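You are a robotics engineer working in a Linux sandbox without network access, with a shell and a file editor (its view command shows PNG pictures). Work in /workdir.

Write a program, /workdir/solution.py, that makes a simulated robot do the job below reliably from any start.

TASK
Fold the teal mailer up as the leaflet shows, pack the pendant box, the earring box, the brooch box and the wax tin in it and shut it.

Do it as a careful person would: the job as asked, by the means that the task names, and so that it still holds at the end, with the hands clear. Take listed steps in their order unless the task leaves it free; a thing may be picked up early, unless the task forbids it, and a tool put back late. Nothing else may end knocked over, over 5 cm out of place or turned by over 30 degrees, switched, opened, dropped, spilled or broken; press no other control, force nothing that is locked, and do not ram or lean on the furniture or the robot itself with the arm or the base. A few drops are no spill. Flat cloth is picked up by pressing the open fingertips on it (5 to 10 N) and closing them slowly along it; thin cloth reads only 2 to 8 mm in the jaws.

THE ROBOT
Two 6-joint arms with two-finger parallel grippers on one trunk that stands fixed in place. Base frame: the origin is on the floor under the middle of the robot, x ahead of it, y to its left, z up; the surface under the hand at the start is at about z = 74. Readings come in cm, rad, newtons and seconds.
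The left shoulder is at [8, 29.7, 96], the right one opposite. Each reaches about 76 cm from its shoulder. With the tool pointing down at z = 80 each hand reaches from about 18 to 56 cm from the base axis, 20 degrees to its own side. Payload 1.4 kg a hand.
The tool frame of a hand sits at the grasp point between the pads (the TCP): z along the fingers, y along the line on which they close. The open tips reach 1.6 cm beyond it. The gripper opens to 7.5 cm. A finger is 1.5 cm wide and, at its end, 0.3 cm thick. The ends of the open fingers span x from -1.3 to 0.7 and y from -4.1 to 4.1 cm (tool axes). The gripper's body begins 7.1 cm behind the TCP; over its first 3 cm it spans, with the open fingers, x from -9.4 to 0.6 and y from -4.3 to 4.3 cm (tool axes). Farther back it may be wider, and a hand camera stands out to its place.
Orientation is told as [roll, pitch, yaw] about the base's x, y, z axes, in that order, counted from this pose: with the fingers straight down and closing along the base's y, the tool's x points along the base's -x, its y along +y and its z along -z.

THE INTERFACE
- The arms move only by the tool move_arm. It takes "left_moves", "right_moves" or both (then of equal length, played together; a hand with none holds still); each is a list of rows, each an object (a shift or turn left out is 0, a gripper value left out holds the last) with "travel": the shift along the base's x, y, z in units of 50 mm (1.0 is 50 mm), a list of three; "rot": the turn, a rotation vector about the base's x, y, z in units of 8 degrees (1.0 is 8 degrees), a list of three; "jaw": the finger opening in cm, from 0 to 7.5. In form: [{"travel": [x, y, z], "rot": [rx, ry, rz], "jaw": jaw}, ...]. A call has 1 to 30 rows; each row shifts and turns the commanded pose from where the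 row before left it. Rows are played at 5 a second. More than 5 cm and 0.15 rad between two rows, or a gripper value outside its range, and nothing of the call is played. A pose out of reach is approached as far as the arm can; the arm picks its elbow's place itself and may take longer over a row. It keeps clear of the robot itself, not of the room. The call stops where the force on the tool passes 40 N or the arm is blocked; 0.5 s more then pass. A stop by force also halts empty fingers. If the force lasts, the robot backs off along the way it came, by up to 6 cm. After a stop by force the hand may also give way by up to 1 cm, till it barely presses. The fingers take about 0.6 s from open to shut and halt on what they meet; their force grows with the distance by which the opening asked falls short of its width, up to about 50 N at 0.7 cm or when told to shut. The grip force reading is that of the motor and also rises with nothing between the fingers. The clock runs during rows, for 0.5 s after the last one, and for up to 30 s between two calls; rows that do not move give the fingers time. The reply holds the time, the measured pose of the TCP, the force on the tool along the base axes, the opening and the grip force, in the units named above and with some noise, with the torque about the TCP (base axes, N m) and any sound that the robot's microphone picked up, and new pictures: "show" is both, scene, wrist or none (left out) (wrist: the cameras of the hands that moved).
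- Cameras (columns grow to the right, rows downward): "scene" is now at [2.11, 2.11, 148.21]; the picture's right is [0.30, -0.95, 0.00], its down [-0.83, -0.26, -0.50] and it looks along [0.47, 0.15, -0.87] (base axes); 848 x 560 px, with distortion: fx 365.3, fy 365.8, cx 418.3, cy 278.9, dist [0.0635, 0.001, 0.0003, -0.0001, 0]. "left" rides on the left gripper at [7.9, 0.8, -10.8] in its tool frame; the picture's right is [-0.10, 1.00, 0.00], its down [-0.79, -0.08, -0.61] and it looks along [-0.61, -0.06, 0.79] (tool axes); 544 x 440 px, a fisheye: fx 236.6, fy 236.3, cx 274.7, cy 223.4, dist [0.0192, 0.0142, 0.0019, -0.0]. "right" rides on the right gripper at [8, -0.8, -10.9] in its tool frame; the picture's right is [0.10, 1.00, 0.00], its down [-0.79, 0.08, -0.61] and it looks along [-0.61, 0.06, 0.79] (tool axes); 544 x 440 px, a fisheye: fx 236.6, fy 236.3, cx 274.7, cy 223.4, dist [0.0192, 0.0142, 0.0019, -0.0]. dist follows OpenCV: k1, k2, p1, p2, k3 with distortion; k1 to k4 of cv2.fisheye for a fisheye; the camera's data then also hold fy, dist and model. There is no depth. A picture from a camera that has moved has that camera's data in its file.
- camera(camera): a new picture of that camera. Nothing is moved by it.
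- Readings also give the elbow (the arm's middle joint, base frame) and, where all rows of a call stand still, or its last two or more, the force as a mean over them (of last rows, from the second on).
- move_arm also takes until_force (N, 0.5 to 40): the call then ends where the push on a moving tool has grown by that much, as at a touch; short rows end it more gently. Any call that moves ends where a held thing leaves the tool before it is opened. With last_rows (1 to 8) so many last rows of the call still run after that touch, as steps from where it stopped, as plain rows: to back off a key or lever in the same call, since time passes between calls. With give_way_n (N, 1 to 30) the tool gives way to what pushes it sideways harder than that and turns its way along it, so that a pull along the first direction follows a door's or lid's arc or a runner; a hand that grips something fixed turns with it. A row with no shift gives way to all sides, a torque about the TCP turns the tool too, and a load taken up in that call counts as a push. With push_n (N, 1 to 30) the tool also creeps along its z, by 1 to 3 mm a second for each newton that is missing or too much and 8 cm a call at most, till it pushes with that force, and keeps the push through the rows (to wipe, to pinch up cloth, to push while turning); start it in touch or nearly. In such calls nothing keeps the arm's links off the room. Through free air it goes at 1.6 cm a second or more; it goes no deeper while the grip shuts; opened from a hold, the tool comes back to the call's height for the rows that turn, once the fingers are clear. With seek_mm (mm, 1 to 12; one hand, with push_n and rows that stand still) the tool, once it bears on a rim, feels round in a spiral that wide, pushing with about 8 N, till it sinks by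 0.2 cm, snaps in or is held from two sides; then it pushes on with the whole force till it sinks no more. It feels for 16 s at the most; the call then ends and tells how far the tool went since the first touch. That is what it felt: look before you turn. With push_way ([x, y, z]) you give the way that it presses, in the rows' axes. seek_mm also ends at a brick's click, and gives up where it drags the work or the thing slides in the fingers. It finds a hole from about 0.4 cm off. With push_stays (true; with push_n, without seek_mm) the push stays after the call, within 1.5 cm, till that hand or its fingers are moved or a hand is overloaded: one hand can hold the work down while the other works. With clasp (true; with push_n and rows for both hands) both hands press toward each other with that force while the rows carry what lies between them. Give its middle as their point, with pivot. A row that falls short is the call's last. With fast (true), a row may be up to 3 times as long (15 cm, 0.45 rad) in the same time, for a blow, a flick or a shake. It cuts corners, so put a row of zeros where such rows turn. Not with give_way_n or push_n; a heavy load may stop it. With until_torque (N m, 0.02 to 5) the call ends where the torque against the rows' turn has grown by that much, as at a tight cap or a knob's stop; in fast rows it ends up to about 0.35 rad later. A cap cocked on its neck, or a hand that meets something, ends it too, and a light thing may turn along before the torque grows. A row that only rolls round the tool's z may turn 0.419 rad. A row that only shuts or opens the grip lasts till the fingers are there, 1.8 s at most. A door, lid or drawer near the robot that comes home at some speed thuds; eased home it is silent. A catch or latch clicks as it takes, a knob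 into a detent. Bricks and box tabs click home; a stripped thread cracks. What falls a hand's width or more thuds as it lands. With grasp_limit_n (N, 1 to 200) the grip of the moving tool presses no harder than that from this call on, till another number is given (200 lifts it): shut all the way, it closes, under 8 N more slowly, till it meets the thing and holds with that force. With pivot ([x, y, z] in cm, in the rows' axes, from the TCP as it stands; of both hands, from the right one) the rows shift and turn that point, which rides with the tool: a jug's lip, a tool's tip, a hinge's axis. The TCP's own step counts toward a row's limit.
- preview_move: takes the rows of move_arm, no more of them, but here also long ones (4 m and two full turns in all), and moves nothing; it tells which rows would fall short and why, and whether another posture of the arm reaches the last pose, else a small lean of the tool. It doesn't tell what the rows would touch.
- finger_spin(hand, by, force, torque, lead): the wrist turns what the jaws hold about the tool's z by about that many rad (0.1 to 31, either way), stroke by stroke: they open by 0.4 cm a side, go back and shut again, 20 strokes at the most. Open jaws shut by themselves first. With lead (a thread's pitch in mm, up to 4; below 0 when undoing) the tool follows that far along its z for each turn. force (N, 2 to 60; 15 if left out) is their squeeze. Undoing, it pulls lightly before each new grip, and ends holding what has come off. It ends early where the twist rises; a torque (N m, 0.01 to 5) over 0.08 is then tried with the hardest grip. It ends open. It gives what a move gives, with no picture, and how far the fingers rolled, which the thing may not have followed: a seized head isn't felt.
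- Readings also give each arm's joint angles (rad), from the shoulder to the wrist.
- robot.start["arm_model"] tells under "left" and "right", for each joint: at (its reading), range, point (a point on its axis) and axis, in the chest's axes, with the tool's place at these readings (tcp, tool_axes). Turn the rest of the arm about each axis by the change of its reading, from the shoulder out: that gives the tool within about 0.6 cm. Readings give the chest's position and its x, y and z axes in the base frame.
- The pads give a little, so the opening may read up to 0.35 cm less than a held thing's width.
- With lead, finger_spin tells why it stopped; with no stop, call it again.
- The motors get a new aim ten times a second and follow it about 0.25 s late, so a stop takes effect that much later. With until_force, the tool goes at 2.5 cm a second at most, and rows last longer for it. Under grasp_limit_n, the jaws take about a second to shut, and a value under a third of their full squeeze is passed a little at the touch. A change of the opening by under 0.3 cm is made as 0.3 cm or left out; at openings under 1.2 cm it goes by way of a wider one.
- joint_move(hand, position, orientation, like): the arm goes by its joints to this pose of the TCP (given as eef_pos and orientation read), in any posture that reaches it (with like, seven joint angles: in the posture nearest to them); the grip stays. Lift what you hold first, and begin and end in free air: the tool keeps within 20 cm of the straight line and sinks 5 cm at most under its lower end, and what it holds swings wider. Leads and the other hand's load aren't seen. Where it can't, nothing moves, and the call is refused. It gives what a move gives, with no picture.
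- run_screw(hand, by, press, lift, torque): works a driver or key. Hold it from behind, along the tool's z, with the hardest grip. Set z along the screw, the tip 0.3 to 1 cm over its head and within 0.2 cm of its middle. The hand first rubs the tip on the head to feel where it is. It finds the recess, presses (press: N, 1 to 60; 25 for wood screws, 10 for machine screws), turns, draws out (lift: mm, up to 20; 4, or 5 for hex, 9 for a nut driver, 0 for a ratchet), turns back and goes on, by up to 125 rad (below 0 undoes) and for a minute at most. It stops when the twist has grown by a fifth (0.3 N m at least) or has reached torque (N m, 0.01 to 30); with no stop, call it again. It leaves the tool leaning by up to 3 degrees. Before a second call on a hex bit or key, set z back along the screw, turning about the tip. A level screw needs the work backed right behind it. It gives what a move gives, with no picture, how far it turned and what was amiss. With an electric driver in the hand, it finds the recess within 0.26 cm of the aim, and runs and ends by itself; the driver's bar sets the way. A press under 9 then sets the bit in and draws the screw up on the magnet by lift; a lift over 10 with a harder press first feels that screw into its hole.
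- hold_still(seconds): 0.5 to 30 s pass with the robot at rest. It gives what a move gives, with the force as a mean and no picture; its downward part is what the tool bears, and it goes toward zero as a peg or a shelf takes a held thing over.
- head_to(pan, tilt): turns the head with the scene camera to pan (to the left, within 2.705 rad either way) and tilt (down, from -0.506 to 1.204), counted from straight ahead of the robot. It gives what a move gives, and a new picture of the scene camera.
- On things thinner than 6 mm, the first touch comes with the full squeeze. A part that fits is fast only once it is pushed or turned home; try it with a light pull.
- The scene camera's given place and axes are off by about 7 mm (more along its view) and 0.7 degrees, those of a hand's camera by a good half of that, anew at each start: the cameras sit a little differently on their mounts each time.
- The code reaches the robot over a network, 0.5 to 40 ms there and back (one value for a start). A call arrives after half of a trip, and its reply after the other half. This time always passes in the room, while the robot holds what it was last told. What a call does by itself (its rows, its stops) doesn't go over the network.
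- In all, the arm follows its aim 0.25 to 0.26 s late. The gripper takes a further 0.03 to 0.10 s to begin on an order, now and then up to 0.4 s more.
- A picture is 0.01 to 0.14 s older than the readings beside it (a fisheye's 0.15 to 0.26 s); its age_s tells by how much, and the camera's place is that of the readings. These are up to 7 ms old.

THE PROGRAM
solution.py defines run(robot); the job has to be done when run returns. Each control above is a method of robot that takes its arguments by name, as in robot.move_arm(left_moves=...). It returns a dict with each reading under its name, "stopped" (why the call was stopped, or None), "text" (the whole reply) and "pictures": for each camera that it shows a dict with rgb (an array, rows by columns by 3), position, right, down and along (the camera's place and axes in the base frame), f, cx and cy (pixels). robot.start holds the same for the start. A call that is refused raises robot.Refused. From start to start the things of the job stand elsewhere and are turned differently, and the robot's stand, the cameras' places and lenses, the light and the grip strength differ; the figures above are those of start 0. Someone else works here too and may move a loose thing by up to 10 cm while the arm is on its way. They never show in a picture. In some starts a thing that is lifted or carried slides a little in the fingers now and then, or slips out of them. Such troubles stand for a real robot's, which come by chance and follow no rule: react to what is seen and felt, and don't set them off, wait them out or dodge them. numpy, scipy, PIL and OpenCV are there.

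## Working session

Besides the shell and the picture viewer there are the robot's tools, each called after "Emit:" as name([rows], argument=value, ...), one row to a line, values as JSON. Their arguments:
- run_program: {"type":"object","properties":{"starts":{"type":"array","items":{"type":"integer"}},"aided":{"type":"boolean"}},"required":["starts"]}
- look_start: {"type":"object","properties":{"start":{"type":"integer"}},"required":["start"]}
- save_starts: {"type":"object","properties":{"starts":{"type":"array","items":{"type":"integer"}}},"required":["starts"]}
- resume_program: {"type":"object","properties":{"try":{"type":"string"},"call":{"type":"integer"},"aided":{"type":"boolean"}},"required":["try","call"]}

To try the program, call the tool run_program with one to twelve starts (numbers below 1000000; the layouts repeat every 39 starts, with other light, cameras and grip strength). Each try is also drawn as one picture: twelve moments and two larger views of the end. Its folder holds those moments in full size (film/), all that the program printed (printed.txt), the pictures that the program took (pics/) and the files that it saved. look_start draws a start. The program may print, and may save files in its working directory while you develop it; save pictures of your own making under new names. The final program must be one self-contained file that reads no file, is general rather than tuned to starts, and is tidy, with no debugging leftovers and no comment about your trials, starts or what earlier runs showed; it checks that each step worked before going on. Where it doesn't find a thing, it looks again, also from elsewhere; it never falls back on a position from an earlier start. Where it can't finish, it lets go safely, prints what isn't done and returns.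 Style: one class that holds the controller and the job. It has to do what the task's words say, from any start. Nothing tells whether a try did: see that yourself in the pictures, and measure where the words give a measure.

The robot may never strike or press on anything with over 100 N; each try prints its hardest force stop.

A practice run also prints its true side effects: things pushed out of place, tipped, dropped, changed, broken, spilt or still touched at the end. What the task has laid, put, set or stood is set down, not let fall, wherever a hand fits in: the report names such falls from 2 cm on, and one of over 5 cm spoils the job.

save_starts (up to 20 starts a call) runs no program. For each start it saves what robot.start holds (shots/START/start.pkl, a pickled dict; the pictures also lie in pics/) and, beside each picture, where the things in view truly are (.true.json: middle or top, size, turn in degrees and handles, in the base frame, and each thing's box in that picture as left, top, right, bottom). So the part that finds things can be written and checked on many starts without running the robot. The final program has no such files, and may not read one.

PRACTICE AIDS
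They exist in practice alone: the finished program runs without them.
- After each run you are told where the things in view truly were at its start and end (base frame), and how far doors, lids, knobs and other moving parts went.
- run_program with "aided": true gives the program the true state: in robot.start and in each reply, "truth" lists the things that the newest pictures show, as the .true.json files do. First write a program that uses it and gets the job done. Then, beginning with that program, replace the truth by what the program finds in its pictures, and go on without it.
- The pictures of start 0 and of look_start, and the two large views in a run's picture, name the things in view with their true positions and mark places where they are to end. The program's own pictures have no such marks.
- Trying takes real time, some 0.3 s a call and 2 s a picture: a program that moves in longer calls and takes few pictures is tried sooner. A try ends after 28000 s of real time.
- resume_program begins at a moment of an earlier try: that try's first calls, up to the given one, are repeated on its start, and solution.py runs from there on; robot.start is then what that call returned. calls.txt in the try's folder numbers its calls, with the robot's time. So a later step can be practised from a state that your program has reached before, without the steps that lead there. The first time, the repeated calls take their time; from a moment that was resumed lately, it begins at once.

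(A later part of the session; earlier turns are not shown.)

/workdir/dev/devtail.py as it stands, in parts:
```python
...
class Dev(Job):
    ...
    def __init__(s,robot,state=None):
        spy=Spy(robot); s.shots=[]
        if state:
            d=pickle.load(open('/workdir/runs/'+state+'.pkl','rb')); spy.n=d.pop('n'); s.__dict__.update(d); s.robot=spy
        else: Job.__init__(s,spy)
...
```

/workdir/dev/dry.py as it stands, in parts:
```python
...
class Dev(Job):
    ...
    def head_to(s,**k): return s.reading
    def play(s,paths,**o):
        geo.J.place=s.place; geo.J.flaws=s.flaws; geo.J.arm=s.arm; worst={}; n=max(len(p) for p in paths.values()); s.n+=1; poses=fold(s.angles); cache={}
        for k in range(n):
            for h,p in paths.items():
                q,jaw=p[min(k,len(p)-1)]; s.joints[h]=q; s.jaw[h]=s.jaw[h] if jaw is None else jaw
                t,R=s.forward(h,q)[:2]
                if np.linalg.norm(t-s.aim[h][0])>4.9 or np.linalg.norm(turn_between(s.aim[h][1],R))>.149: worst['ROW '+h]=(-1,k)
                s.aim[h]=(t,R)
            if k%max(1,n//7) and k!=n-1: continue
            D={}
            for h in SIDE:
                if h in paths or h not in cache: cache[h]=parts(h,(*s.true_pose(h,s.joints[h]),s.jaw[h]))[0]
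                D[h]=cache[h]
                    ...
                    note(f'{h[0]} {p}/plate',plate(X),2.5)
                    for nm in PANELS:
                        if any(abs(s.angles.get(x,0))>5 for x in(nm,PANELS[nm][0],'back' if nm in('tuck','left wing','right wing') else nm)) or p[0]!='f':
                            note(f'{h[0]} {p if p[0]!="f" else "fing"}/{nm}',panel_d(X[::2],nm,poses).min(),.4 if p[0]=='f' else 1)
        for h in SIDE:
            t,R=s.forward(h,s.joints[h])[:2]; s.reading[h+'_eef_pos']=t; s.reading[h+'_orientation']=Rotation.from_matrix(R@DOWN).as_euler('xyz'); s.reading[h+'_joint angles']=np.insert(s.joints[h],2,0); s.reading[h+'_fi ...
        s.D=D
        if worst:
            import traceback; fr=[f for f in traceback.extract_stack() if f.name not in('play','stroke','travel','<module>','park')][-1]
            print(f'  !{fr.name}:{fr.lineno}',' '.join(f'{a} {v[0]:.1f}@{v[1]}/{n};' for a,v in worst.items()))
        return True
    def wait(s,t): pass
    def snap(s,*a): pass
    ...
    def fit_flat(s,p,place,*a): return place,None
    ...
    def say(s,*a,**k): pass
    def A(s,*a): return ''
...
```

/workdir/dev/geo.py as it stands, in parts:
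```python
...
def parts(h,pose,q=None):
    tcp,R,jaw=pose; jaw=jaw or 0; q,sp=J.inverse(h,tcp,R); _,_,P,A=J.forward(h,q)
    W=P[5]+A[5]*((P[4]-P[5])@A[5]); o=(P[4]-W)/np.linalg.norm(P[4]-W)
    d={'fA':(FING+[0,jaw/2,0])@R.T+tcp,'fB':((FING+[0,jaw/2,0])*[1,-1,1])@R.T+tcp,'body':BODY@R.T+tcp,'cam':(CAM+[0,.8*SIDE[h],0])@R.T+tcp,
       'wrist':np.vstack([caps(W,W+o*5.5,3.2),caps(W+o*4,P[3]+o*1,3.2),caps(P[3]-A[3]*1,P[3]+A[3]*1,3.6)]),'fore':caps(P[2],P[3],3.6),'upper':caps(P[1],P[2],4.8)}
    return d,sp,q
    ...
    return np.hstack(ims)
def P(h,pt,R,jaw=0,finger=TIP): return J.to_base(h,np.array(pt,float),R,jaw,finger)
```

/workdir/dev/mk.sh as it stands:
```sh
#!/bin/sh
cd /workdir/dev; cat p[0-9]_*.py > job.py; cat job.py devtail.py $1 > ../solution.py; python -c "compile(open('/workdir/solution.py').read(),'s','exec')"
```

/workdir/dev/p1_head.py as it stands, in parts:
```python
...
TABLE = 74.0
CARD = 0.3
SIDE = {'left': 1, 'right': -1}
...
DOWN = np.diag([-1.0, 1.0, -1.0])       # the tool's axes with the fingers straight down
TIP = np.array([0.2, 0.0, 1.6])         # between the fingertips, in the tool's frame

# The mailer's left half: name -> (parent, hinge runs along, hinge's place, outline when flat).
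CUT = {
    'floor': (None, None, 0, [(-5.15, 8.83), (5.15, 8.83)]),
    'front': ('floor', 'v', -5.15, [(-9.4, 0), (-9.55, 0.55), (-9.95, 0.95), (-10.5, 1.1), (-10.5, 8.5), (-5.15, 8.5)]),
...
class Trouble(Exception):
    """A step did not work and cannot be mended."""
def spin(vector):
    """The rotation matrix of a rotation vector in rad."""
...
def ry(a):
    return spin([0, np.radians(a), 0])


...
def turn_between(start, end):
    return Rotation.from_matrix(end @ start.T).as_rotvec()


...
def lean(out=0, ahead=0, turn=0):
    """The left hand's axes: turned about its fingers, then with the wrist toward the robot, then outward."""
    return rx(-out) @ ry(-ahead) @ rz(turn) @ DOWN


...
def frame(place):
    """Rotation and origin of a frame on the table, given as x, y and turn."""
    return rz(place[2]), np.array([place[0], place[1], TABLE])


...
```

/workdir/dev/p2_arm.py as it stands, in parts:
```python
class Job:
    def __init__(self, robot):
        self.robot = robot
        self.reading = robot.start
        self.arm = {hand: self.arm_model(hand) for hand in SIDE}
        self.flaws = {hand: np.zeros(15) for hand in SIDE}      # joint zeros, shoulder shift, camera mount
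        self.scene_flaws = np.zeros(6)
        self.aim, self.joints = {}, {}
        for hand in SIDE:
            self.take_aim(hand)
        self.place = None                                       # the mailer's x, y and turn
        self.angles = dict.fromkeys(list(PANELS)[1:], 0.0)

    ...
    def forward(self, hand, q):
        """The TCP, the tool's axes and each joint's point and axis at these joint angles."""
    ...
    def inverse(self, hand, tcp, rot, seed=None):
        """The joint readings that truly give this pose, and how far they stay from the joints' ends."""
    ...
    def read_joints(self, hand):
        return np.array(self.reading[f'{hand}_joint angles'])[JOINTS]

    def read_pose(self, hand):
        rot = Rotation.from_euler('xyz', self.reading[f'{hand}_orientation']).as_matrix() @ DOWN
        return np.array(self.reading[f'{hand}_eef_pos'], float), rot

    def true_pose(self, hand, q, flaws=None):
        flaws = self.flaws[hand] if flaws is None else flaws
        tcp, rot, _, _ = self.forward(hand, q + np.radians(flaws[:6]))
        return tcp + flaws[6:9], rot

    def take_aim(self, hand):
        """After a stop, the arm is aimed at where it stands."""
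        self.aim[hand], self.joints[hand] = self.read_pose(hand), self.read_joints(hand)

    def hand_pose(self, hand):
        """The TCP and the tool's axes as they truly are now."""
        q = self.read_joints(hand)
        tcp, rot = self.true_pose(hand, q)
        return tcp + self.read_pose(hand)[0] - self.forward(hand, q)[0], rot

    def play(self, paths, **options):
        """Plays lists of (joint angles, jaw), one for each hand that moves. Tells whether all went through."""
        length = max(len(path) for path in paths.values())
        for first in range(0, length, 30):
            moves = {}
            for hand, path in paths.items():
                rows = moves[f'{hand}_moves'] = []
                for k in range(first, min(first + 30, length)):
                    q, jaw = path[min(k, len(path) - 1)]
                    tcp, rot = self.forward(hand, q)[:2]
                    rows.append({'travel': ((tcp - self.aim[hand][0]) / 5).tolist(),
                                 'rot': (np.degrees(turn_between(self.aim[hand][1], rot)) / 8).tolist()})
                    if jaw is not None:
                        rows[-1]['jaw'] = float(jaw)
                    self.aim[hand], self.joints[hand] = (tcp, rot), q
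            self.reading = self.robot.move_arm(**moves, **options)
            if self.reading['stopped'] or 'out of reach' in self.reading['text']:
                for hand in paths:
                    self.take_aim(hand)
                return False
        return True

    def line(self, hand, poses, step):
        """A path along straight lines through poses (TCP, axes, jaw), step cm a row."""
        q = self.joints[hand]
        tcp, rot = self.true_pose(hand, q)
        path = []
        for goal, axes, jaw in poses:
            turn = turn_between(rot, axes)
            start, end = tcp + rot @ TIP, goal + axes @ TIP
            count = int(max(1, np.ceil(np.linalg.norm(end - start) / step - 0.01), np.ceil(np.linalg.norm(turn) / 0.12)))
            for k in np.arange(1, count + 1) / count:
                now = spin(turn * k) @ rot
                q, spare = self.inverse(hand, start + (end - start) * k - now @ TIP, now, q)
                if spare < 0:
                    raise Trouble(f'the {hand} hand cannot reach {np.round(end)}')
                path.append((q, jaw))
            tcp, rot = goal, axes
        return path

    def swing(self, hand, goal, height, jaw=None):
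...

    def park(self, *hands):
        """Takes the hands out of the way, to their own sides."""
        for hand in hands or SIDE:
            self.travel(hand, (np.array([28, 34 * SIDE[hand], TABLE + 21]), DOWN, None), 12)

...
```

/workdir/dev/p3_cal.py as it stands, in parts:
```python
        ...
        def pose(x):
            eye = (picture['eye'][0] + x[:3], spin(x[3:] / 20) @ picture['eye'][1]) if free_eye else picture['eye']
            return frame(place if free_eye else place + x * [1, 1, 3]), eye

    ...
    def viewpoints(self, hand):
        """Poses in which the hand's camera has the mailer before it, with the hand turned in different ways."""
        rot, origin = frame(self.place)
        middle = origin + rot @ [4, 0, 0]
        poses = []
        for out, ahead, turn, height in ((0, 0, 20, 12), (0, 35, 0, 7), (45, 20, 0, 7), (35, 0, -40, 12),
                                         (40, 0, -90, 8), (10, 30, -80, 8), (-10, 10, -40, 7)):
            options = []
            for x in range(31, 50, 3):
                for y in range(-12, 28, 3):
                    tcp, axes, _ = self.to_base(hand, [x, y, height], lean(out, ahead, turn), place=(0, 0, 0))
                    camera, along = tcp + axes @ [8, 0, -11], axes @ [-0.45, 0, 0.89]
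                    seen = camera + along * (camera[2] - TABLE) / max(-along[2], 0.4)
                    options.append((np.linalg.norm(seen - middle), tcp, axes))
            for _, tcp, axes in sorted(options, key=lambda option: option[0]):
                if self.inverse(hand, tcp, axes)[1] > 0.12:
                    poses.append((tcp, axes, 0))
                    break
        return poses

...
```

```bash
cd /workdir/dev; python - <<'EOF'
s=open('p2_arm.py').read()
a=s.index('    def play('); b=s.index('    def park(')
s=s[:a]+'''    def play(self, paths, **options):
        """Plays lists of (joint angles, jaw, push), one for each hand that moves. Tells whether all went through.

        The joints are springs, so a push is made by aiming them beyond their angles by its torque.
        """
        length = max(len(path) for path in paths.values())
        for first in range(0, length, 30):
            moves = {}
            for hand, path in paths.items():
                rows = moves[f'{hand}_moves'] = []
                for k in range(first, min(first + 30, length)):
                    q, jaw, push = path[min(k, len(path) - 1)]
                    tcp, rot, points, axes = self.forward(hand, q)
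                    tcp, rot = self.forward(hand, q + np.cross(axes, tcp + rot @ TIP - points) @ push / STIFFNESS)[:2]
                    rows.append({'travel': ((tcp - self.aim[hand][0]) / 5).tolist(),
                                 'rot': (np.degrees(turn_between(self.aim[hand][1], rot)) / 8).tolist()})
                    if jaw is not None:
                        rows[-1]['jaw'] = float(jaw)
                    self.aim[hand], self.joints[hand], self.push[hand] = (tcp, rot), q, push
            self.reading = self.robot.move_arm(**moves, **options)
            if self.reading['stopped'] or 'out of reach' in self.reading['text']:
                for hand in paths:
                    self.take_aim(hand)
                return False
        return True

    def line(self, hand, poses, step, start=None):
        """A path along straight lines through poses (TCP, axes, jaw, push), step cm a row."""
        q, _, push = start or (self.joints[hand], None, self.push[hand])
        tcp, rot = self.true_pose(hand, q)
        path = []
        for goal, axes, jaw, force in poses:
            turn = turn_between(rot, axes)
            begin, end = tcp + rot @ TIP, goal + axes @ TIP
            count = int(max(1, np.ceil(np.linalg.norm(end - begin) / step - 0.01),
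                            np.ceil(np.linalg.norm(turn) / 0.12 + np.linalg.norm(force - push) / 6)))
            for k in np.arange(1, count + 1) / count:
                now = spin(turn * k) @ rot
                q, spare = self.inverse(hand, begin + (end - begin) * k - now @ TIP, now, q)
                if spare < 0:
                    raise Trouble(f'the {hand} hand cannot reach {np.round(end)}')
                path.append((q, jaw, push + (force - push) * k))
            tcp, rot, push = goal, axes, force
        return path

    def swing(self, hand, start, goal, height, jaw):
        """A path by the joints from one set of angles to another, with the fingertips kept that far over the table."""
        fine = [self.forward(hand, start + (goal - start) * k)[:2] for k in np.linspace(0, 1, 11)]
        count = 1 + int(10 * max(max(np.linalg.norm(b[0] - a[0]) / 3.5, np.linalg.norm(turn_between(a[1], b[1])) / 0.135)
                                 for a, b in zip(fine, fine[1:])))
        path = []
        for k in np.arange(1, count + 1) / count:
            q = start + (goal - start) * k
            tcp, rot = self.true_pose(hand, q)
            sag = TABLE + height - (tcp + rot @ TIP)[2]
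            if sag > 0.3:
                raised, spare = self.inverse(hand, tcp + [0, 0, sag], rot, q)
                q = raised if spare > 0 else q
            path.append((q, jaw, FREE))
        return path

    def to_base(self, hand, point, axes, jaw=None, push=FREE, finger=TIP, place=None):
        """The pose that puts a point of the hand at a point of the mailer's frame, mirrored for the right hand."""
        mirror = np.diag([1.0, SIDE[hand], 1.0])
        rot, origin = frame(self.place if place is None else place)
        axes = rot @ mirror @ axes @ mirror
        return origin + rot @ mirror @ point - axes @ mirror @ finger, axes, jaw, rot @ mirror @ push

    def where(self, hand, finger=TIP):
        """Where a point of the hand is in the mailer's frame, mirrored for the right hand."""
        mirror = np.diag([1.0, SIDE[hand], 1.0])
        rot, origin = frame(self.place)
        tcp, axes = self.hand_pose(hand)
        return mirror @ rot.T @ (tcp + axes @ mirror @ finger - origin)

    def stroke(self, hand, stops, step=1.0, finger=TIP, **options):
        """Moves through stops (point, axes, and if need be jaw and push) of the mailer's frame."""
        poses = [self.to_base(hand, *stop, finger=finger) for stop in stops]
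        return self.play({hand: self.line(hand, poses, step)}, **options)

    def above(self, hand, tcp, rot, height):
        """The pose over this one with the fingertips that high, drawn toward the shoulder as far as its reach asks."""
        up = max(0, TABLE + height - (tcp + rot @ TIP)[2])
        home = (self.arm[hand]['point'][0] - tcp) * [1, 1, 0]
        for back in (0, 1, 2, 3.5, 5, 7, 10):
            over = tcp + [0, 0, up] + back * home / np.linalg.norm(home)
            q, spare = self.inverse(hand, over, rot)
            if spare > 0.02:
                return (over, rot, None, FREE), q
        raise Trouble(f'the {hand} hand cannot reach over {np.round(tcp)}')

    def travel(self, hand, pose, height=8.0):
        """Eases off, goes up to a free height, over to a pose and down to it."""
        here = self.true_pose(hand, self.joints[hand])
        eased = [(*here, None, FREE)] if self.push[hand].any() else []
        path = self.line(hand, eased + [self.above(hand, *here, height)[0]], 2.5)
        path += self.swing(hand, path[-1][0], self.above(hand, *pose[:2], height)[1], height, pose[2])
        path += self.line(hand, [pose], 2.0, path[-1])
        if not self.play({hand: path}):
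            raise Trouble(f'the {hand} hand was stopped on its way: {self.reading["stopped"]}')

    def reach(self, hand, point, axes, jaw=0, height=8.0, finger=TIP):
        self.travel(hand, self.to_base(hand, point, axes, jaw, finger=finger), height)

    def hold_down(self, hand, u, v, axes, force, height=4.0):
        """Pins the card to the table with the shut fingertips."""
        self.reach(hand, [u, v, 1.2], axes, 0, height)
        touch = [u, v, CARD + 0.05]
        self.stroke(hand, [(touch, axes), (touch, axes, 0, [0, 0, -force])], 0.4)

'''+s[b:]
s=s.replace("TABLE + 21]), DOWN, None), 12)","TABLE + 21]), DOWN, None, FREE), 12)")
s=s.replace("self.aim, self.joints = {}, {}","self.aim, self.joints, self.push = {}, {}, {}")
s=s.replace("self.aim[hand], self.joints[hand] = self.read_pose(hand), self.read_joints(hand)","self.aim[hand], self.joints[hand], self.push[hand] = self.read_pose(hand), self.read_joints(hand), FREE")
open('p2_arm.py','w').write(s)
s=open('p1_head.py').read()
s=s.replace("\n\n# The mailer's left half","\nFREE = np.zeros(3)\nSTIFFNESS = np.array([8000, 15000, 12000, 1200, 1200, 700])     # of the joints, in N cm per rad\n\n# The mailer's left half")
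open('p1_head.py','w').write(s)
s=open('p3_cal.py').read()
s=s.replace("tcp, axes, _ = self.to_base(hand, [x, y, height], lean(out, ahead, turn), place=(0, 0, 0))","tcp, axes = self.to_base(hand, [x, y, height], lean(out, ahead, turn), place=(0, 0, 0))[:2]").replace("poses.append((tcp, axes, 0))","poses.append((tcp, axes, 0, FREE))")
open('p3_cal.py','w').write(s)
s=open('devtail.py').read()
s=s.replace("s.__dict__.update(d); s.robot=spy","s.push={h:FREE for h in SIDE}; s.__dict__.update(d); s.robot=spy")
open('devtail.py','w').write(s)
s=open('dry.py').read()
s=s.replace("q,jaw=p[min(k,len(p)-1)];","q,jaw,s.push[h]=p[min(k,len(p)-1)];").replace("'park')]","'park','reach','hold_down')]")
open('dry.py','w').write(s)
s=open('geo.py').read()
s=s.replace("tcp,R,jaw=pose;","tcp,R,jaw=pose[:3];").replace("R,jaw,finger)","R,jaw,finger=finger)")
open('geo.py','w').write(s)
EOF
cat > e4.py <<'EOF'
def run(robot):
    j=Dev(robot,'021_start33/cal'); L,R='left','right'
    j.hold_down(R,3.5,0,lean(45,0,0),20); j.say('hold',R); j.snap()
    f=np.array([0.2,-2,1.6]); first=True
    for tilt,out,push,rows in((10,0,5,1),(10,0,5,8),(10,0,8,2),(17,0,5,2),(10,20,5,2),(25,0,5,2),(10,0,3,2)):
        Rr=ry(-tilt)@lean(out,0,-90); j.place=j.fit_flat(j.snap(),j.place)[0]
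        if first: j.reach(L,[-11.2,5,2],Rr,4,4,f); first=False
        j.stroke(L,[([-11.2,5,2],Rr,4),([-11.2,5,0],Rr),([-11.2,5,0],Rr,4,[0,0,-4])],.8,f); z=j.where(L,f)[2]; F=[push,0,0]
        j.stroke(L,[([-11.2,5,z+.2],Rr),([-10.5,5,z+.15],Rr),([-10.5,5,z+.15],Rr,4,F)],.4,f); j.say(f'T{tilt} o{out} p{push} r{rows} z{z:.2f}',L,f)
        j.stroke(L,[([-10.5,5,z],Rr,4,[push,0,-3])],.5,f); print('   dn',j.where(L,f))
        j.stroke(L,[([-10.1,5,z+2],Rr,4,F)],2.25/rows,f); j.say('   up',L,f)
        j.stroke(L,[([-12,5,z+2.2],Rr)],1,f); print('   rest',j.A('front'))
        j.stroke(L,[([-12,5,3.5],Rr),([-9.7,5,3.5],Rr),([-9.7,5,.2],Rr)],1.5,f); j.wait(3); j.stroke(L,[([-9.7,5,2],Rr)],1.5,f); print('   flat',j.A('front'))
EOF
./mk.sh e4.py; python dry.py e4.py | uniq | head -5
```

```text
dry ok
```

Emit:
resume_program(try="021_start33", call=50, aided=true)

```text
start 33: the program ran to its end; ended at 163 s after 67 calls; force stops 0; side effects: mailer is still touched; picture: runs/023_start33/film.png
truly, at the start (base frame, cm): teal mailer middle [42.1, 2.7, 74.1], turned -84.0 degrees; pendant box middle [45.8, 27.1, 74.9], turned -30.0 degrees; teal mailer inside top [42.5, 2.7, 74.3], turned -84.0 degrees; earring box middle [59.0, -16.9, 74.9], turned -66.0 degrees; brooch box middle [55.1, -24.2, 74.9], turned 57.0 degrees; wax tin middle [47.3, 19.7, 74.8], turned -55.0 degrees; teal mailer right front ear middle [35.5, -8.7, 74.1], turned to -0.0 degrees (shut 90.0, open 0.0); teal mailer right outer wall middle [43.2, -8.8, 74.1], turned to -0.0 degrees (shut 90.0, open 0.0); teal mailer front wall middle [34.4, 1.9, 74.1], turned to 0.0 degrees (shut 90.0, open 0.0); teal mailer right wall top middle [43.5, -11.7, 74.1], turned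 to -0.0 degrees (shut 90.0, open 0.0); teal mailer right inner wall middle [43.8, -14.6, 74.1], turned to -0.0 degrees (shut 90.0, open 0.0); teal mailer right back ear middle [50.8, -7.2, 74.1], turned to 0.0 degrees (shut 90.0, open 0.0); teal mailer left front ear middle [33.5, 12.6, 74.1], turned to -0.0 degrees (shut 90.0, open 0.0); teal mailer back wall middle [49.9, 3.4, 74.1], turned to -0.0 degrees (shut 90.0, open 0.0); teal mailer left outer wall middle [41.0, 14.1, 74.1], turned to -0.0 degrees (shut 90.0, open 0.0); teal mailer right lid wing middle [58.5, -5.4, 74.1], turned to 0.0 degrees (shut 90.0, open 0.0)
truly, at the end (base frame, cm): teal mailer middle [42.1, 2.8, 74.1], turned -85.0 degrees; pendant box middle [45.8, 27.1, 74.9], turned -30.0 degrees; teal mailer inside top [42.5, 2.8, 74.3], turned -85.0 degrees; earring box middle [59.0, -16.9, 74.9], turned -66.0 degrees; brooch box middle [55.1, -24.2, 74.9], turned 57.0 degrees; wax tin middle [47.3, 19.7, 74.8], turned -55.0 degrees; teal mailer back wall middle [49.9, 3.5, 74.2], turned to 0.2 degrees (shut 90.0, open 0.0); teal mailer front wall middle [34.4, 2.1, 74.2], turned to -0.0 degrees (shut 90.0, open 0.0); teal mailer left front ear middle [33.5, 12.7, 74.2], turned to 0.0 degrees (shut 90.0, open 0.0); teal mailer right back ear middle [50.7, -7.2, 74.2], turned to 0.1 degrees (shut 90.0, open 0.0); teal mailer left outer wall middle [41.1, 14.2, 74.2], turned to 0.1 degrees (shut 90.0, open 0.0); teal mailer right outer wall middle [43.2, -8.7, 74.2], turned to 0.1 degrees (shut 90.0, open 0.0); teal mailer lid middle [57.5, 4.2, 74.2], turned to -0.1 degrees (shut 90.0, open 0.0); teal mailer left back ear middle [48.8, 14.1, 74.2], turned to 0.1 degrees (shut 90.0, open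 0.0); teal mailer left wall top middle [40.8, 17.2, 74.2], turned to -0.0 degrees (shut 90.0, open 0.0); teal mailer right wall top middle [43.4, -11.7, 74.2], turned to -0.0 degrees (shut 90.0, open 0.0)
truly, parts that move: teal mailer right front ear turns from 90 (shut) to 0 (open) degrees: -0 at the start, -0 to -0 on the way, 0 at the end; teal mailer right outer wall turns from 90 (shut) to 0 (open) degrees: -0 at the start, -0 to 0.1 on the way, 0.1 at the end; teal mailer front wall turns from 90 (shut) to 0 (open) degrees: 0 at the start, 0 to 0.1 on the way, -0 at the end; teal mailer right wall top turns from 90 (shut) to 0 (open) degrees: -0 at the start, -0 to -0 on the way, -0 at the end; teal mailer right inner wall turns from 90 (shut) to 0 (open) degrees: -0 at the start, -0 to -0 on the way, -0 at the end; teal mailer right back ear turns from 90 (shut) to 0 (open) degrees: 0 at the start, 0 to 0.1 on the way, 0.1 at the end; teal mailer left front ear turns from 90 (shut) to 0 (open) degrees: -0 at the start, -0 to -0 on the way, 0 at the end; teal mailer back wall turns from 90 (shut) to 0 (open) degrees: -0 at the start, -0 to 0.3 on the way, 0.2 at the end
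hold [52] at [ 2.82  0.37 -1.04] F [ 2.  2. 28.] gap 0.0  P [42.1  2.7  5.5]
T10 o0 p5 r1 z0.01 [57] at [-8.12  4.58  0.71] F [-2.  1. -0.] gap 4.0  P [42.1  2.7  5.5]
   dn [-8.17  4.47  0.38]
   up [59] at [-7.51  4.48  2.52] F [ 0. -1. -1.] gap 4.0  P [42.1  2.7  5.5]
   rest front=-0.0
   flat front=-0.0
T10 o0 p5 r8 z-0.02 [66] at [-10.23   5.16   0.26] F [-7. -2.  0.] gap 4.07  P [42.1  2.7  5.5]
   dn [-10.38   5.2    0.03]
   up [68] at [-7.71  4.64  2.43] F [-1.  1.  0.] gap 4.0  P [42.1  2.7  5.5]
   rest front=-0.0
   flat front=-0.0
T10 o0 p8 r2 z-0.01 [75] at [-6.83  4.28  0.92] F [-0.  1. -1.] gap 4.0  P [42.1  2.7  5.1]
   dn [-6.62  4.12  0.58]
   up [77] at [-5.89  4.17  2.86] F [ 0. -1. -1.] gap 4.0  P [42.1  2.7  5.1]
   rest front=-0.0
   flat front=-0.0
T17 o0 p5 r2 z-0.03 [84] at [-9.31  4.95  0.6 ] F [-0.  1.  0.] gap 4.0  P [42.1  2.7  5.1]
   dn [-8.64  4.51  0.54]
   up [86] at [-7.76  4.54  2.63] F [ 1. -1. -1.] gap 4.0  P [42.1  2.7  5.1]
   rest front=-0.0
   flat front=-0.0
T10 o20 p5 r2 z0.07 [93] at [-7.65  4.28  1.2 ] F [-1.  1.  0.] gap 4.0  P [42.1  2.8  5.2]
   dn [-7.86  4.8   0.8 ]
   up [95] at [-7.01  4.43  3.07] F [-0. -0. -2.] gap 4.0  P [42.1  2.8  5.2]
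   rest front=-0.0
   flat front=-0.0
T25 o0 p5 r2 z0.03 [102] at [-10.31   5.24   0.29] F [-7. -1. -0.] gap 4.05  P [42.1  2.8  5.2]
   dn [-10.42   5.27   0.13]
   up [104] at [-8.39  4.72  2.79] F [-1. -1. -1.] gap 4.0  P [42.1  2.8  5.2]
   rest front=0.1
   flat front=-0.0
T10 o0 p3 r2 z-0.00 [111] at [-8.91  4.74  0.57] F [-1.  1. -0.] gap 4.0  P [42.1  2.8  5.1]
   dn [-9.06  4.7   0.27]
   up [113] at [-8.6   4.73  2.22] F [-0.  1. -1.] gap 4.0  P [42.1  2.8  5.1]
   rest front=-0.0
   flat front=-0.0
```

```bash
cd /workdir/dev; ls; cat p1_head.py p2_arm.py
```

```text
cam.py
devtail.py
dry.py
e1.py
e2.py
e3.py
e4.py
e5.py
geo.py
job.py
kin.py
lib0.py
log.pkl
mk.sh
p1_head.py
p2_arm.py
p3_cal.py
vis0.py
vis1.py
"""Folds the teal mailer up, packs the four things in it and shuts it.

Lengths are in cm and angles in degrees, joint angles in rad. The mailer's frame has its origin
on the table under the middle of the floor panel, u toward the lid and v to the left. Strokes
are written for the left hand and mirrored for the right one.
"""
import cv2
import numpy as np
from scipy.optimize import least_squares
from scipy.spatial.transform import Rotation

TABLE = 74.0
CARD = 0.3
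SIDE = {'left': 1, 'right': -1}
OTHER = {'left': 'right', 'right': 'left'}
JOINTS = [0, 1, 3, 4, 5, 6]
DOWN = np.diag([-1.0, 1.0, -1.0])       # the tool's axes with the fingers straight down
TIP = np.array([0.2, 0.0, 1.6])         # between the fingertips, in the tool's frame
FREE = np.zeros(3)
STIFFNESS = np.array([8000, 15000, 12000, 1200, 1200, 700])     # of the joints, in N cm per rad

# The mailer's left half: name -> (parent, hinge runs along, hinge's place, outline when flat).
CUT = {
    'floor': (None, None, 0, [(-5.15, 8.83), (5.15, 8.83)]),
    'front': ('floor', 'v', -5.15, [(-9.4, 0), (-9.55, 0.55), (-9.95, 0.95), (-10.5, 1.1), (-10.5, 8.5), (-5.15, 8.5)]),
    'back': ('floor', 'v', 5.15, [(5.15, 8.5), (10.47, 8.5)]),
    'lid': ('back', 'v', 10.47, [(10.47, 7.72), (20.43, 7.72)]),
    'tuck': ('lid', 'v', 20.43, [(20.43, 7.27), (23.2, 7.27), (24.1, 7.0), (24.8, 6.3), (25.1, 5.3)]),
    'front ear': ('front', 'u', 8.5, [(-10.37, 8.5), (-10.13, 10.85), (-8.7, 13.2), (-5.8, 13.2), (-5.5, 12.9), (-5.5, 8.5)]),
    'back ear': ('back', 'u', 8.5, [(5.5, 8.5), (5.5, 12.9), (5.8, 13.2), (8.7, 13.2), (10.13, 10.85), (10.37, 8.5)]),
    'outer': ('floor', 'u', 8.83, [(-5.28, 8.83), (-5.28, 14.14), (5.28, 14.14), (5.28, 8.83)]),
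    'top': ('outer', 'u', 14.14, [(-4.97, 14.14), (-4.93, 14.81), (4.93, 14.81), (4.97, 14.14)]),
    'inner': ('top', 'u', 14.81, [(-4.93, 14.81), (-4.63, 19.97), (4.63, 19.97), (4.93, 14.81)]),
    'wing': ('lid', 'u', 7.72, [(10.7, 7.72), (10.75, 8.4), (11.5, 9.4), (12.3, 10.3), (13.1, 11.05), (14.1, 11.7),
                                (15.2, 12.13), (18.3, 12.13), (19.85, 7.72)]),
}


class Trouble(Exception):
    """A step did not work and cannot be mended."""


def spin(vector):
    """The rotation matrix of a rotation vector in rad."""
    angle = np.linalg.norm(vector)
    if angle < 1e-12:
        return np.eye(3)
    x, y, z = np.asarray(vector) / angle
    k = np.array([[0, -z, y], [z, 0, -x], [-y, x, 0]])
    return np.eye(3) + np.sin(angle) * k + (1 - np.cos(angle)) * k @ k


def rx(a):
    return spin([np.radians(a), 0, 0])


def ry(a):
    return spin([0, np.radians(a), 0])


def rz(a):
    return spin([0, 0, np.radians(a)])


def cos(a):
    return np.cos(np.radians(a))


def sin(a):
    return np.sin(np.radians(a))


def turn_between(start, end):
    return Rotation.from_matrix(end @ start.T).as_rotvec()


def upright(matrix):
    """The rotation nearest to a matrix of rounded figures."""
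    u, _, vt = np.linalg.svd(matrix)
    return u @ vt


def lean(out=0, ahead=0, turn=0):
    """The left hand's axes: turned about its fingers, then with the wrist toward the robot, then outward."""
    return rx(-out) @ ry(-ahead) @ rz(turn) @ DOWN


def make_panels():
    """All panels: name -> (parent, point on the hinge, axis that folds it up, anticlockwise outline)."""
    panels = {}
    for name, (parent, along, place, half) in CUT.items():
        half = np.array(half, float)
        if along == 'u':
            shapes = {f'{hand} {name}': (parent if parent in panels else f'{hand} {parent}', [0, s * place, CARD / 2],
                                         [s, 0, 0], half * [1, s]) for hand, s in SIDE.items()}
        else:
            whole = np.vstack([half, (half[half[:, 1] > 0] * [1, -1])[::-1]])
            shapes = {name: (parent, [place, 0, CARD / 2], [0, -np.sign(place), 0], whole)}
        for key, (parent, point, axis, outline) in shapes.items():
            if cv2.contourArea(outline.astype(np.float32), oriented=True) < 0:
                outline = outline[::-1]
            panels[key] = (parent, np.array(point, float), np.array(axis, float), outline)
    return panels


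PANELS = make_panels()


def make_edges():
    """Points along the card's cut edges and creases: panel, place when flat, outward normal, whether cut."""
    names, points, normals = [], [], []
    for name, (_, _, _, outline) in PANELS.items():
        for a, b in zip(outline, np.roll(outline, -1, 0)):
            length = np.linalg.norm(b - a)
            count = int(length / 0.5)
            for k in range(count):
                names.append(name)
                points.append(a + (b - a) * (k + 0.5) / count)
                normals.append([(b - a)[1] / length, -(b - a)[0] / length])
    cut = [all(cv2.pointPolygonTest(p[3].astype(np.float32), tuple(point + 0.5 * np.array(normal)), False) < 0
               for p in PANELS.values()) for point, normal in zip(points, normals)]
    flat = np.zeros((len(names), 1))
    return np.array(names), np.hstack([points, flat]), np.hstack([normals, flat]), np.array(cut)


EDGE_PANEL, EDGE_POINT, EDGE_NORMAL, EDGE_CUT = make_edges()


def fold(angles):
    """Every panel's rotation and shift from its flat place, for the given crease angles."""
    poses = {None: (np.eye(3), np.zeros(3))}
    for name, (parent, point, axis, _) in PANELS.items():
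        rot, shift = poses[parent]
        turn = spin(axis * np.radians(angles.get(name, 0)))
        poses[name] = (rot @ turn, shift + rot @ (point - turn @ point))
    return poses


def frame(place):
    """Rotation and origin of a frame on the table, given as x, y and turn."""
    return rz(place[2]), np.array([place[0], place[1], TABLE])


def project(picture, points, eye=None):
    """Pixels of points in the base frame, seen from eye (place and axes) or from the picture's own."""
    place, axes = eye or picture['eye']
    local = (np.asarray(points, float) - place) @ axes
    x, y, z = local[..., 0], local[..., 1], local[..., 2]
    k = picture['dist']
    if picture['model'] == 'fisheye':
        r = np.hypot(x, y)
        t = np.arctan2(r, z)
        scale = t * (1 + t**2 * (k[0] + t**2 * (k[1] + t**2 * (k[2] + t**2 * k[3])))) / np.maximum(r, 1e-9)
        a, b = x * scale, y * scale
    else:
        x, y = x / z, y / z
        r2 = x * x + y * y
        scale = 1 + r2 * (k[0] + r2 * (k[1] + r2 * k[4]))
        a = x * scale + 2 * k[2] * x * y + k[3] * (r2 + 2 * x * x)
        b = y * scale + k[2] * (r2 + 2 * y * y) + 2 * k[3] * x * y
    return np.stack([picture['cx'] + picture['f'] * a, picture['cy'] + picture['fy'] * b], -1)


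def sample(image, pixels):
    pixels = pixels.astype(np.float32)
    return cv2.remap(image, pixels[..., 0], pixels[..., 1], cv2.INTER_LINEAR)


class Job:
    def __init__(self, robot):
        self.robot = robot
        self.reading = robot.start
        self.arm = {hand: self.arm_model(hand) for hand in SIDE}
        self.flaws = {hand: np.zeros(15) for hand in SIDE}      # joint zeros, shoulder shift, camera mount
        self.scene_flaws = np.zeros(6)
        self.aim, self.joints, self.push = {}, {}, {}
        for hand in SIDE:
            self.take_aim(hand)
        self.place = None                                       # the mailer's x, y and turn
        self.angles = dict.fromkeys(list(PANELS)[1:], 0.0)

    # ---- the arms ----

    def arm_model(self, hand):
        start = self.robot.start
        model = start['arm_model'][hand]
        chest, axes = np.array(start['chest position']), np.array(start['chest axes']).T
        axis = np.array(model['axis'])[JOINTS] @ axes.T
        return {'at': np.array(model['at'])[JOINTS], 'range': np.array(model['range'])[JOINTS],
                'point': np.array(model['point'])[JOINTS] @ axes.T + chest,
                'axis': axis / np.linalg.norm(axis, axis=1)[:, None],
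                'tcp': axes @ model['tcp'] + chest, 'tool': upright(axes @ np.array(model['tool_axes']).T)}

    def forward(self, hand, q):
        """The TCP, the tool's axes and each joint's point and axis at these joint angles."""
        arm = self.arm[hand]
        rot, shift, points, axes = np.eye(3), np.zeros(3), [], []
        for point, axis, angle in zip(arm['point'], arm['axis'], q - arm['at']):
            points.append(rot @ point + shift)
            axes.append(rot @ axis)
            turn = spin(axis * angle)
            rot, shift = rot @ turn, shift + rot @ (point - turn @ point)
        return rot @ arm['tcp'] + shift, rot @ arm['tool'], np.array(points), np.array(axes)

    def inverse(self, hand, tcp, rot, seed=None):
        """The joint readings that truly give this pose, and how far they stay from the joints' ends."""
        arm, flaws = self.arm[hand], self.flaws[hand]
        zeros, tcp = np.radians(flaws[:6]), tcp - flaws[6:9]
        if seed is None:
            away = tcp - arm['point'][0]
            q = np.array([np.arctan2(away[1], away[0]) * arm['axis'][0][2], 0.9, 1.5, 0.6, 1.57, 0])
            x = self.forward(hand, q)[1].T @ rot[:, 0]
            q[5] = np.arctan2(x[1], x[0]) * np.sign(arm['axis'][5] @ arm['tool'][:, 2])
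        else:
            q = seed + zeros
        for _ in range(40):
            at, axes_at, points, axes = self.forward(hand, q)
            miss = np.r_[tcp - at, 20 * turn_between(axes_at, rot)]
            if np.linalg.norm(miss) < 0.005:
                break
            jacobian = np.vstack([np.cross(axes, at - points).T, 20 * axes.T])
            step = np.linalg.solve(jacobian.T @ jacobian + 0.3 * np.eye(6), jacobian.T @ miss)
            q = q + step * min(1, 0.5 / np.abs(step).max())
        q = q - zeros
        spare = min((q - arm['range'][:, 0]).min(), (arm['range'][:, 1] - q).min())
        return q, spare if np.linalg.norm(miss) < 0.05 else -1.0

    def read_joints(self, hand):
        return np.array(self.reading[f'{hand}_joint angles'])[JOINTS]

    def read_pose(self, hand):
        rot = Rotation.from_euler('xyz', self.reading[f'{hand}_orientation']).as_matrix() @ DOWN
        return np.array(self.reading[f'{hand}_eef_pos'], float), rot

    def true_pose(self, hand, q, flaws=None):
        flaws = self.flaws[hand] if flaws is None else flaws
        tcp, rot, _, _ = self.forward(hand, q + np.radians(flaws[:6]))
        return tcp + flaws[6:9], rot

    def take_aim(self, hand):
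        """After a stop, the arm is aimed at where it stands."""
        self.aim[hand], self.joints[hand], self.push[hand] = self.read_pose(hand), self.read_joints(hand), FREE

    def hand_pose(self, hand):
        """The TCP and the tool's axes as they truly are now."""
        q = self.read_joints(hand)
        tcp, rot = self.true_pose(hand, q)
        return tcp + self.read_pose(hand)[0] - self.forward(hand, q)[0], rot

    def play(self, paths, **options):
        """Plays lists of (joint angles, jaw, push), one for each hand that moves. Tells whether all went through.

        The joints are springs, so a push is made by aiming them beyond their angles by its torque.
        """
        length = max(len(path) for path in paths.values())
        for first in range(0, length, 30):
            moves = {}
            for hand, path in paths.items():
                rows = moves[f'{hand}_moves'] = []
                for k in range(first, min(first + 30, length)):
                    q, jaw, push = path[min(k, len(path) - 1)]
                    tcp, rot, points, axes = self.forward(hand, q)
                    tcp, rot = self.forward(hand, q + np.cross(axes, tcp + rot @ TIP - points) @ push / STIFFNESS)[:2]
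                    rows.append({'travel': ((tcp - self.aim[hand][0]) / 5).tolist(),
                                 'rot': (np.degrees(turn_between(self.aim[hand][1], rot)) / 8).tolist()})
                    if jaw is not None:
                        rows[-1]['jaw'] = float(jaw)
                    self.aim[hand], self.joints[hand], self.push[hand] = (tcp, rot), q, push
            self.reading = self.robot.move_arm(**moves, **options)
            if self.reading['stopped'] or 'out of reach' in self.reading['text']:
                for hand in paths:
                    self.take_aim(hand)
                return False
        return True

    def line(self, hand, poses, step, start=None):
        """A path along straight lines through poses (TCP, axes, jaw, push), step cm a row."""
        q, _, push = start or (self.joints[hand], None, self.push[hand])
        tcp, rot = self.true_pose(hand, q)
        path = []
        for goal, axes, jaw, force in poses:
            turn = turn_between(rot, axes)
            begin, end = tcp + rot @ TIP, goal + axes @ TIP
            count = int(max(1, np.ceil(np.linalg.norm(end - begin) / step - 0.01),
                            np.ceil(np.linalg.norm(turn) / 0.12 + np.linalg.norm(force - push) / 6)))
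            for k in np.arange(1, count + 1) / count:
                now = spin(turn * k) @ rot
                q, spare = self.inverse(hand, begin + (end - begin) * k - now @ TIP, now, q)
                if spare < 0:
                    raise Trouble(f'the {hand} hand cannot reach {np.round(end)}')
                path.append((q, jaw, push + (force - push) * k))
            tcp, rot, push = goal, axes, force
        return path

    def swing(self, hand, start, goal, height, jaw):
        """A path by the joints from one set of angles to another, with the fingertips kept that far over the table."""
        fine = [self.forward(hand, start + (goal - start) * k)[:2] for k in np.linspace(0, 1, 11)]
        count = 1 + int(10 * max(max(np.linalg.norm(b[0] - a[0]) / 3.5, np.linalg.norm(turn_between(a[1], b[1])) / 0.135)
                                 for a, b in zip(fine, fine[1:])))
        path = []
        for k in np.arange(1, count + 1) / count:
            q = start + (goal - start) * k
            tcp, rot = self.true_pose(hand, q)
            sag = TABLE + height - (tcp + rot @ TIP)[2]
            if sag > 0.3:
                raised, spare = self.inverse(hand, tcp + [0, 0, sag], rot, q)
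                q = raised if spare > 0 else q
            path.append((q, jaw, FREE))
        return path

    def to_base(self, hand, point, axes, jaw=None, push=FREE, finger=TIP, place=None):
        """The pose that puts a point of the hand at a point of the mailer's frame, mirrored for the right hand."""
        mirror = np.diag([1.0, SIDE[hand], 1.0])
        rot, origin = frame(self.place if place is None else place)
        axes = rot @ mirror @ axes @ mirror
        return origin + rot @ mirror @ point - axes @ mirror @ finger, axes, jaw, rot @ mirror @ push

    def where(self, hand, finger=TIP):
        """Where a point of the hand is in the mailer's frame, mirrored for the right hand."""
        mirror = np.diag([1.0, SIDE[hand], 1.0])
        rot, origin = frame(self.place)
        tcp, axes = self.hand_pose(hand)
        return mirror @ rot.T @ (tcp + axes @ mirror @ finger - origin)

    def stroke(self, hand, stops, step=1.0, finger=TIP, **options):
        """Moves through stops (point, axes, and if need be jaw and push) of the mailer's frame."""
        poses = [self.to_base(hand, *stop, finger=finger) for stop in stops]
        return self.play({hand: self.line(hand, poses, step)}, **options)

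    def above(self, hand, tcp, rot, height):
        """The pose over this one with the fingertips that high, drawn toward the shoulder as far as its reach asks."""
        up = max(0, TABLE + height - (tcp + rot @ TIP)[2])
        home = (self.arm[hand]['point'][0] - tcp) * [1, 1, 0]
        for back in (0, 1, 2, 3.5, 5, 7, 10):
            over = tcp + [0, 0, up] + back * home / np.linalg.norm(home)
            q, spare = self.inverse(hand, over, rot)
            if spare > 0.02:
                return (over, rot, None, FREE), q
        raise Trouble(f'the {hand} hand cannot reach over {np.round(tcp)}')

    def travel(self, hand, pose, height=8.0):
        """Eases off, goes up to a free height, over to a pose and down to it."""
        here = self.true_pose(hand, self.joints[hand])
        eased = [(*here, None, FREE)] if self.push[hand].any() else []
        path = self.line(hand, eased + [self.above(hand, *here, height)[0]], 2.5)
        path += self.swing(hand, path[-1][0], self.above(hand, *pose[:2], height)[1], height, pose[2])
        path += self.line(hand, [pose], 2.0, path[-1])
        if not self.play({hand: path}):
            raise Trouble(f'the {hand} hand was stopped on its way: {self.reading["stopped"]}')

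    def reach(self, hand, point, axes, jaw=0, height=8.0, finger=TIP):
        self.travel(hand, self.to_base(hand, point, axes, jaw, finger=finger), height)

    def hold_down(self, hand, u, v, axes, force, height=4.0):
        """Pins the card to the table with the shut fingertips."""
        self.reach(hand, [u, v, 1.2], axes, 0, height)
        touch = [u, v, CARD + 0.05]
        self.stroke(hand, [(touch, axes), (touch, axes, 0, [0, 0, -force])], 0.4)

    def park(self, *hands):
        """Takes the hands out of the way, to their own sides."""
        for hand in hands or SIDE:
            self.travel(hand, (np.array([28, 34 * SIDE[hand], TABLE + 21]), DOWN, None, FREE), 12)

    def wait(self, seconds):
        self.reading = self.robot.hold_still(seconds=seconds)
```

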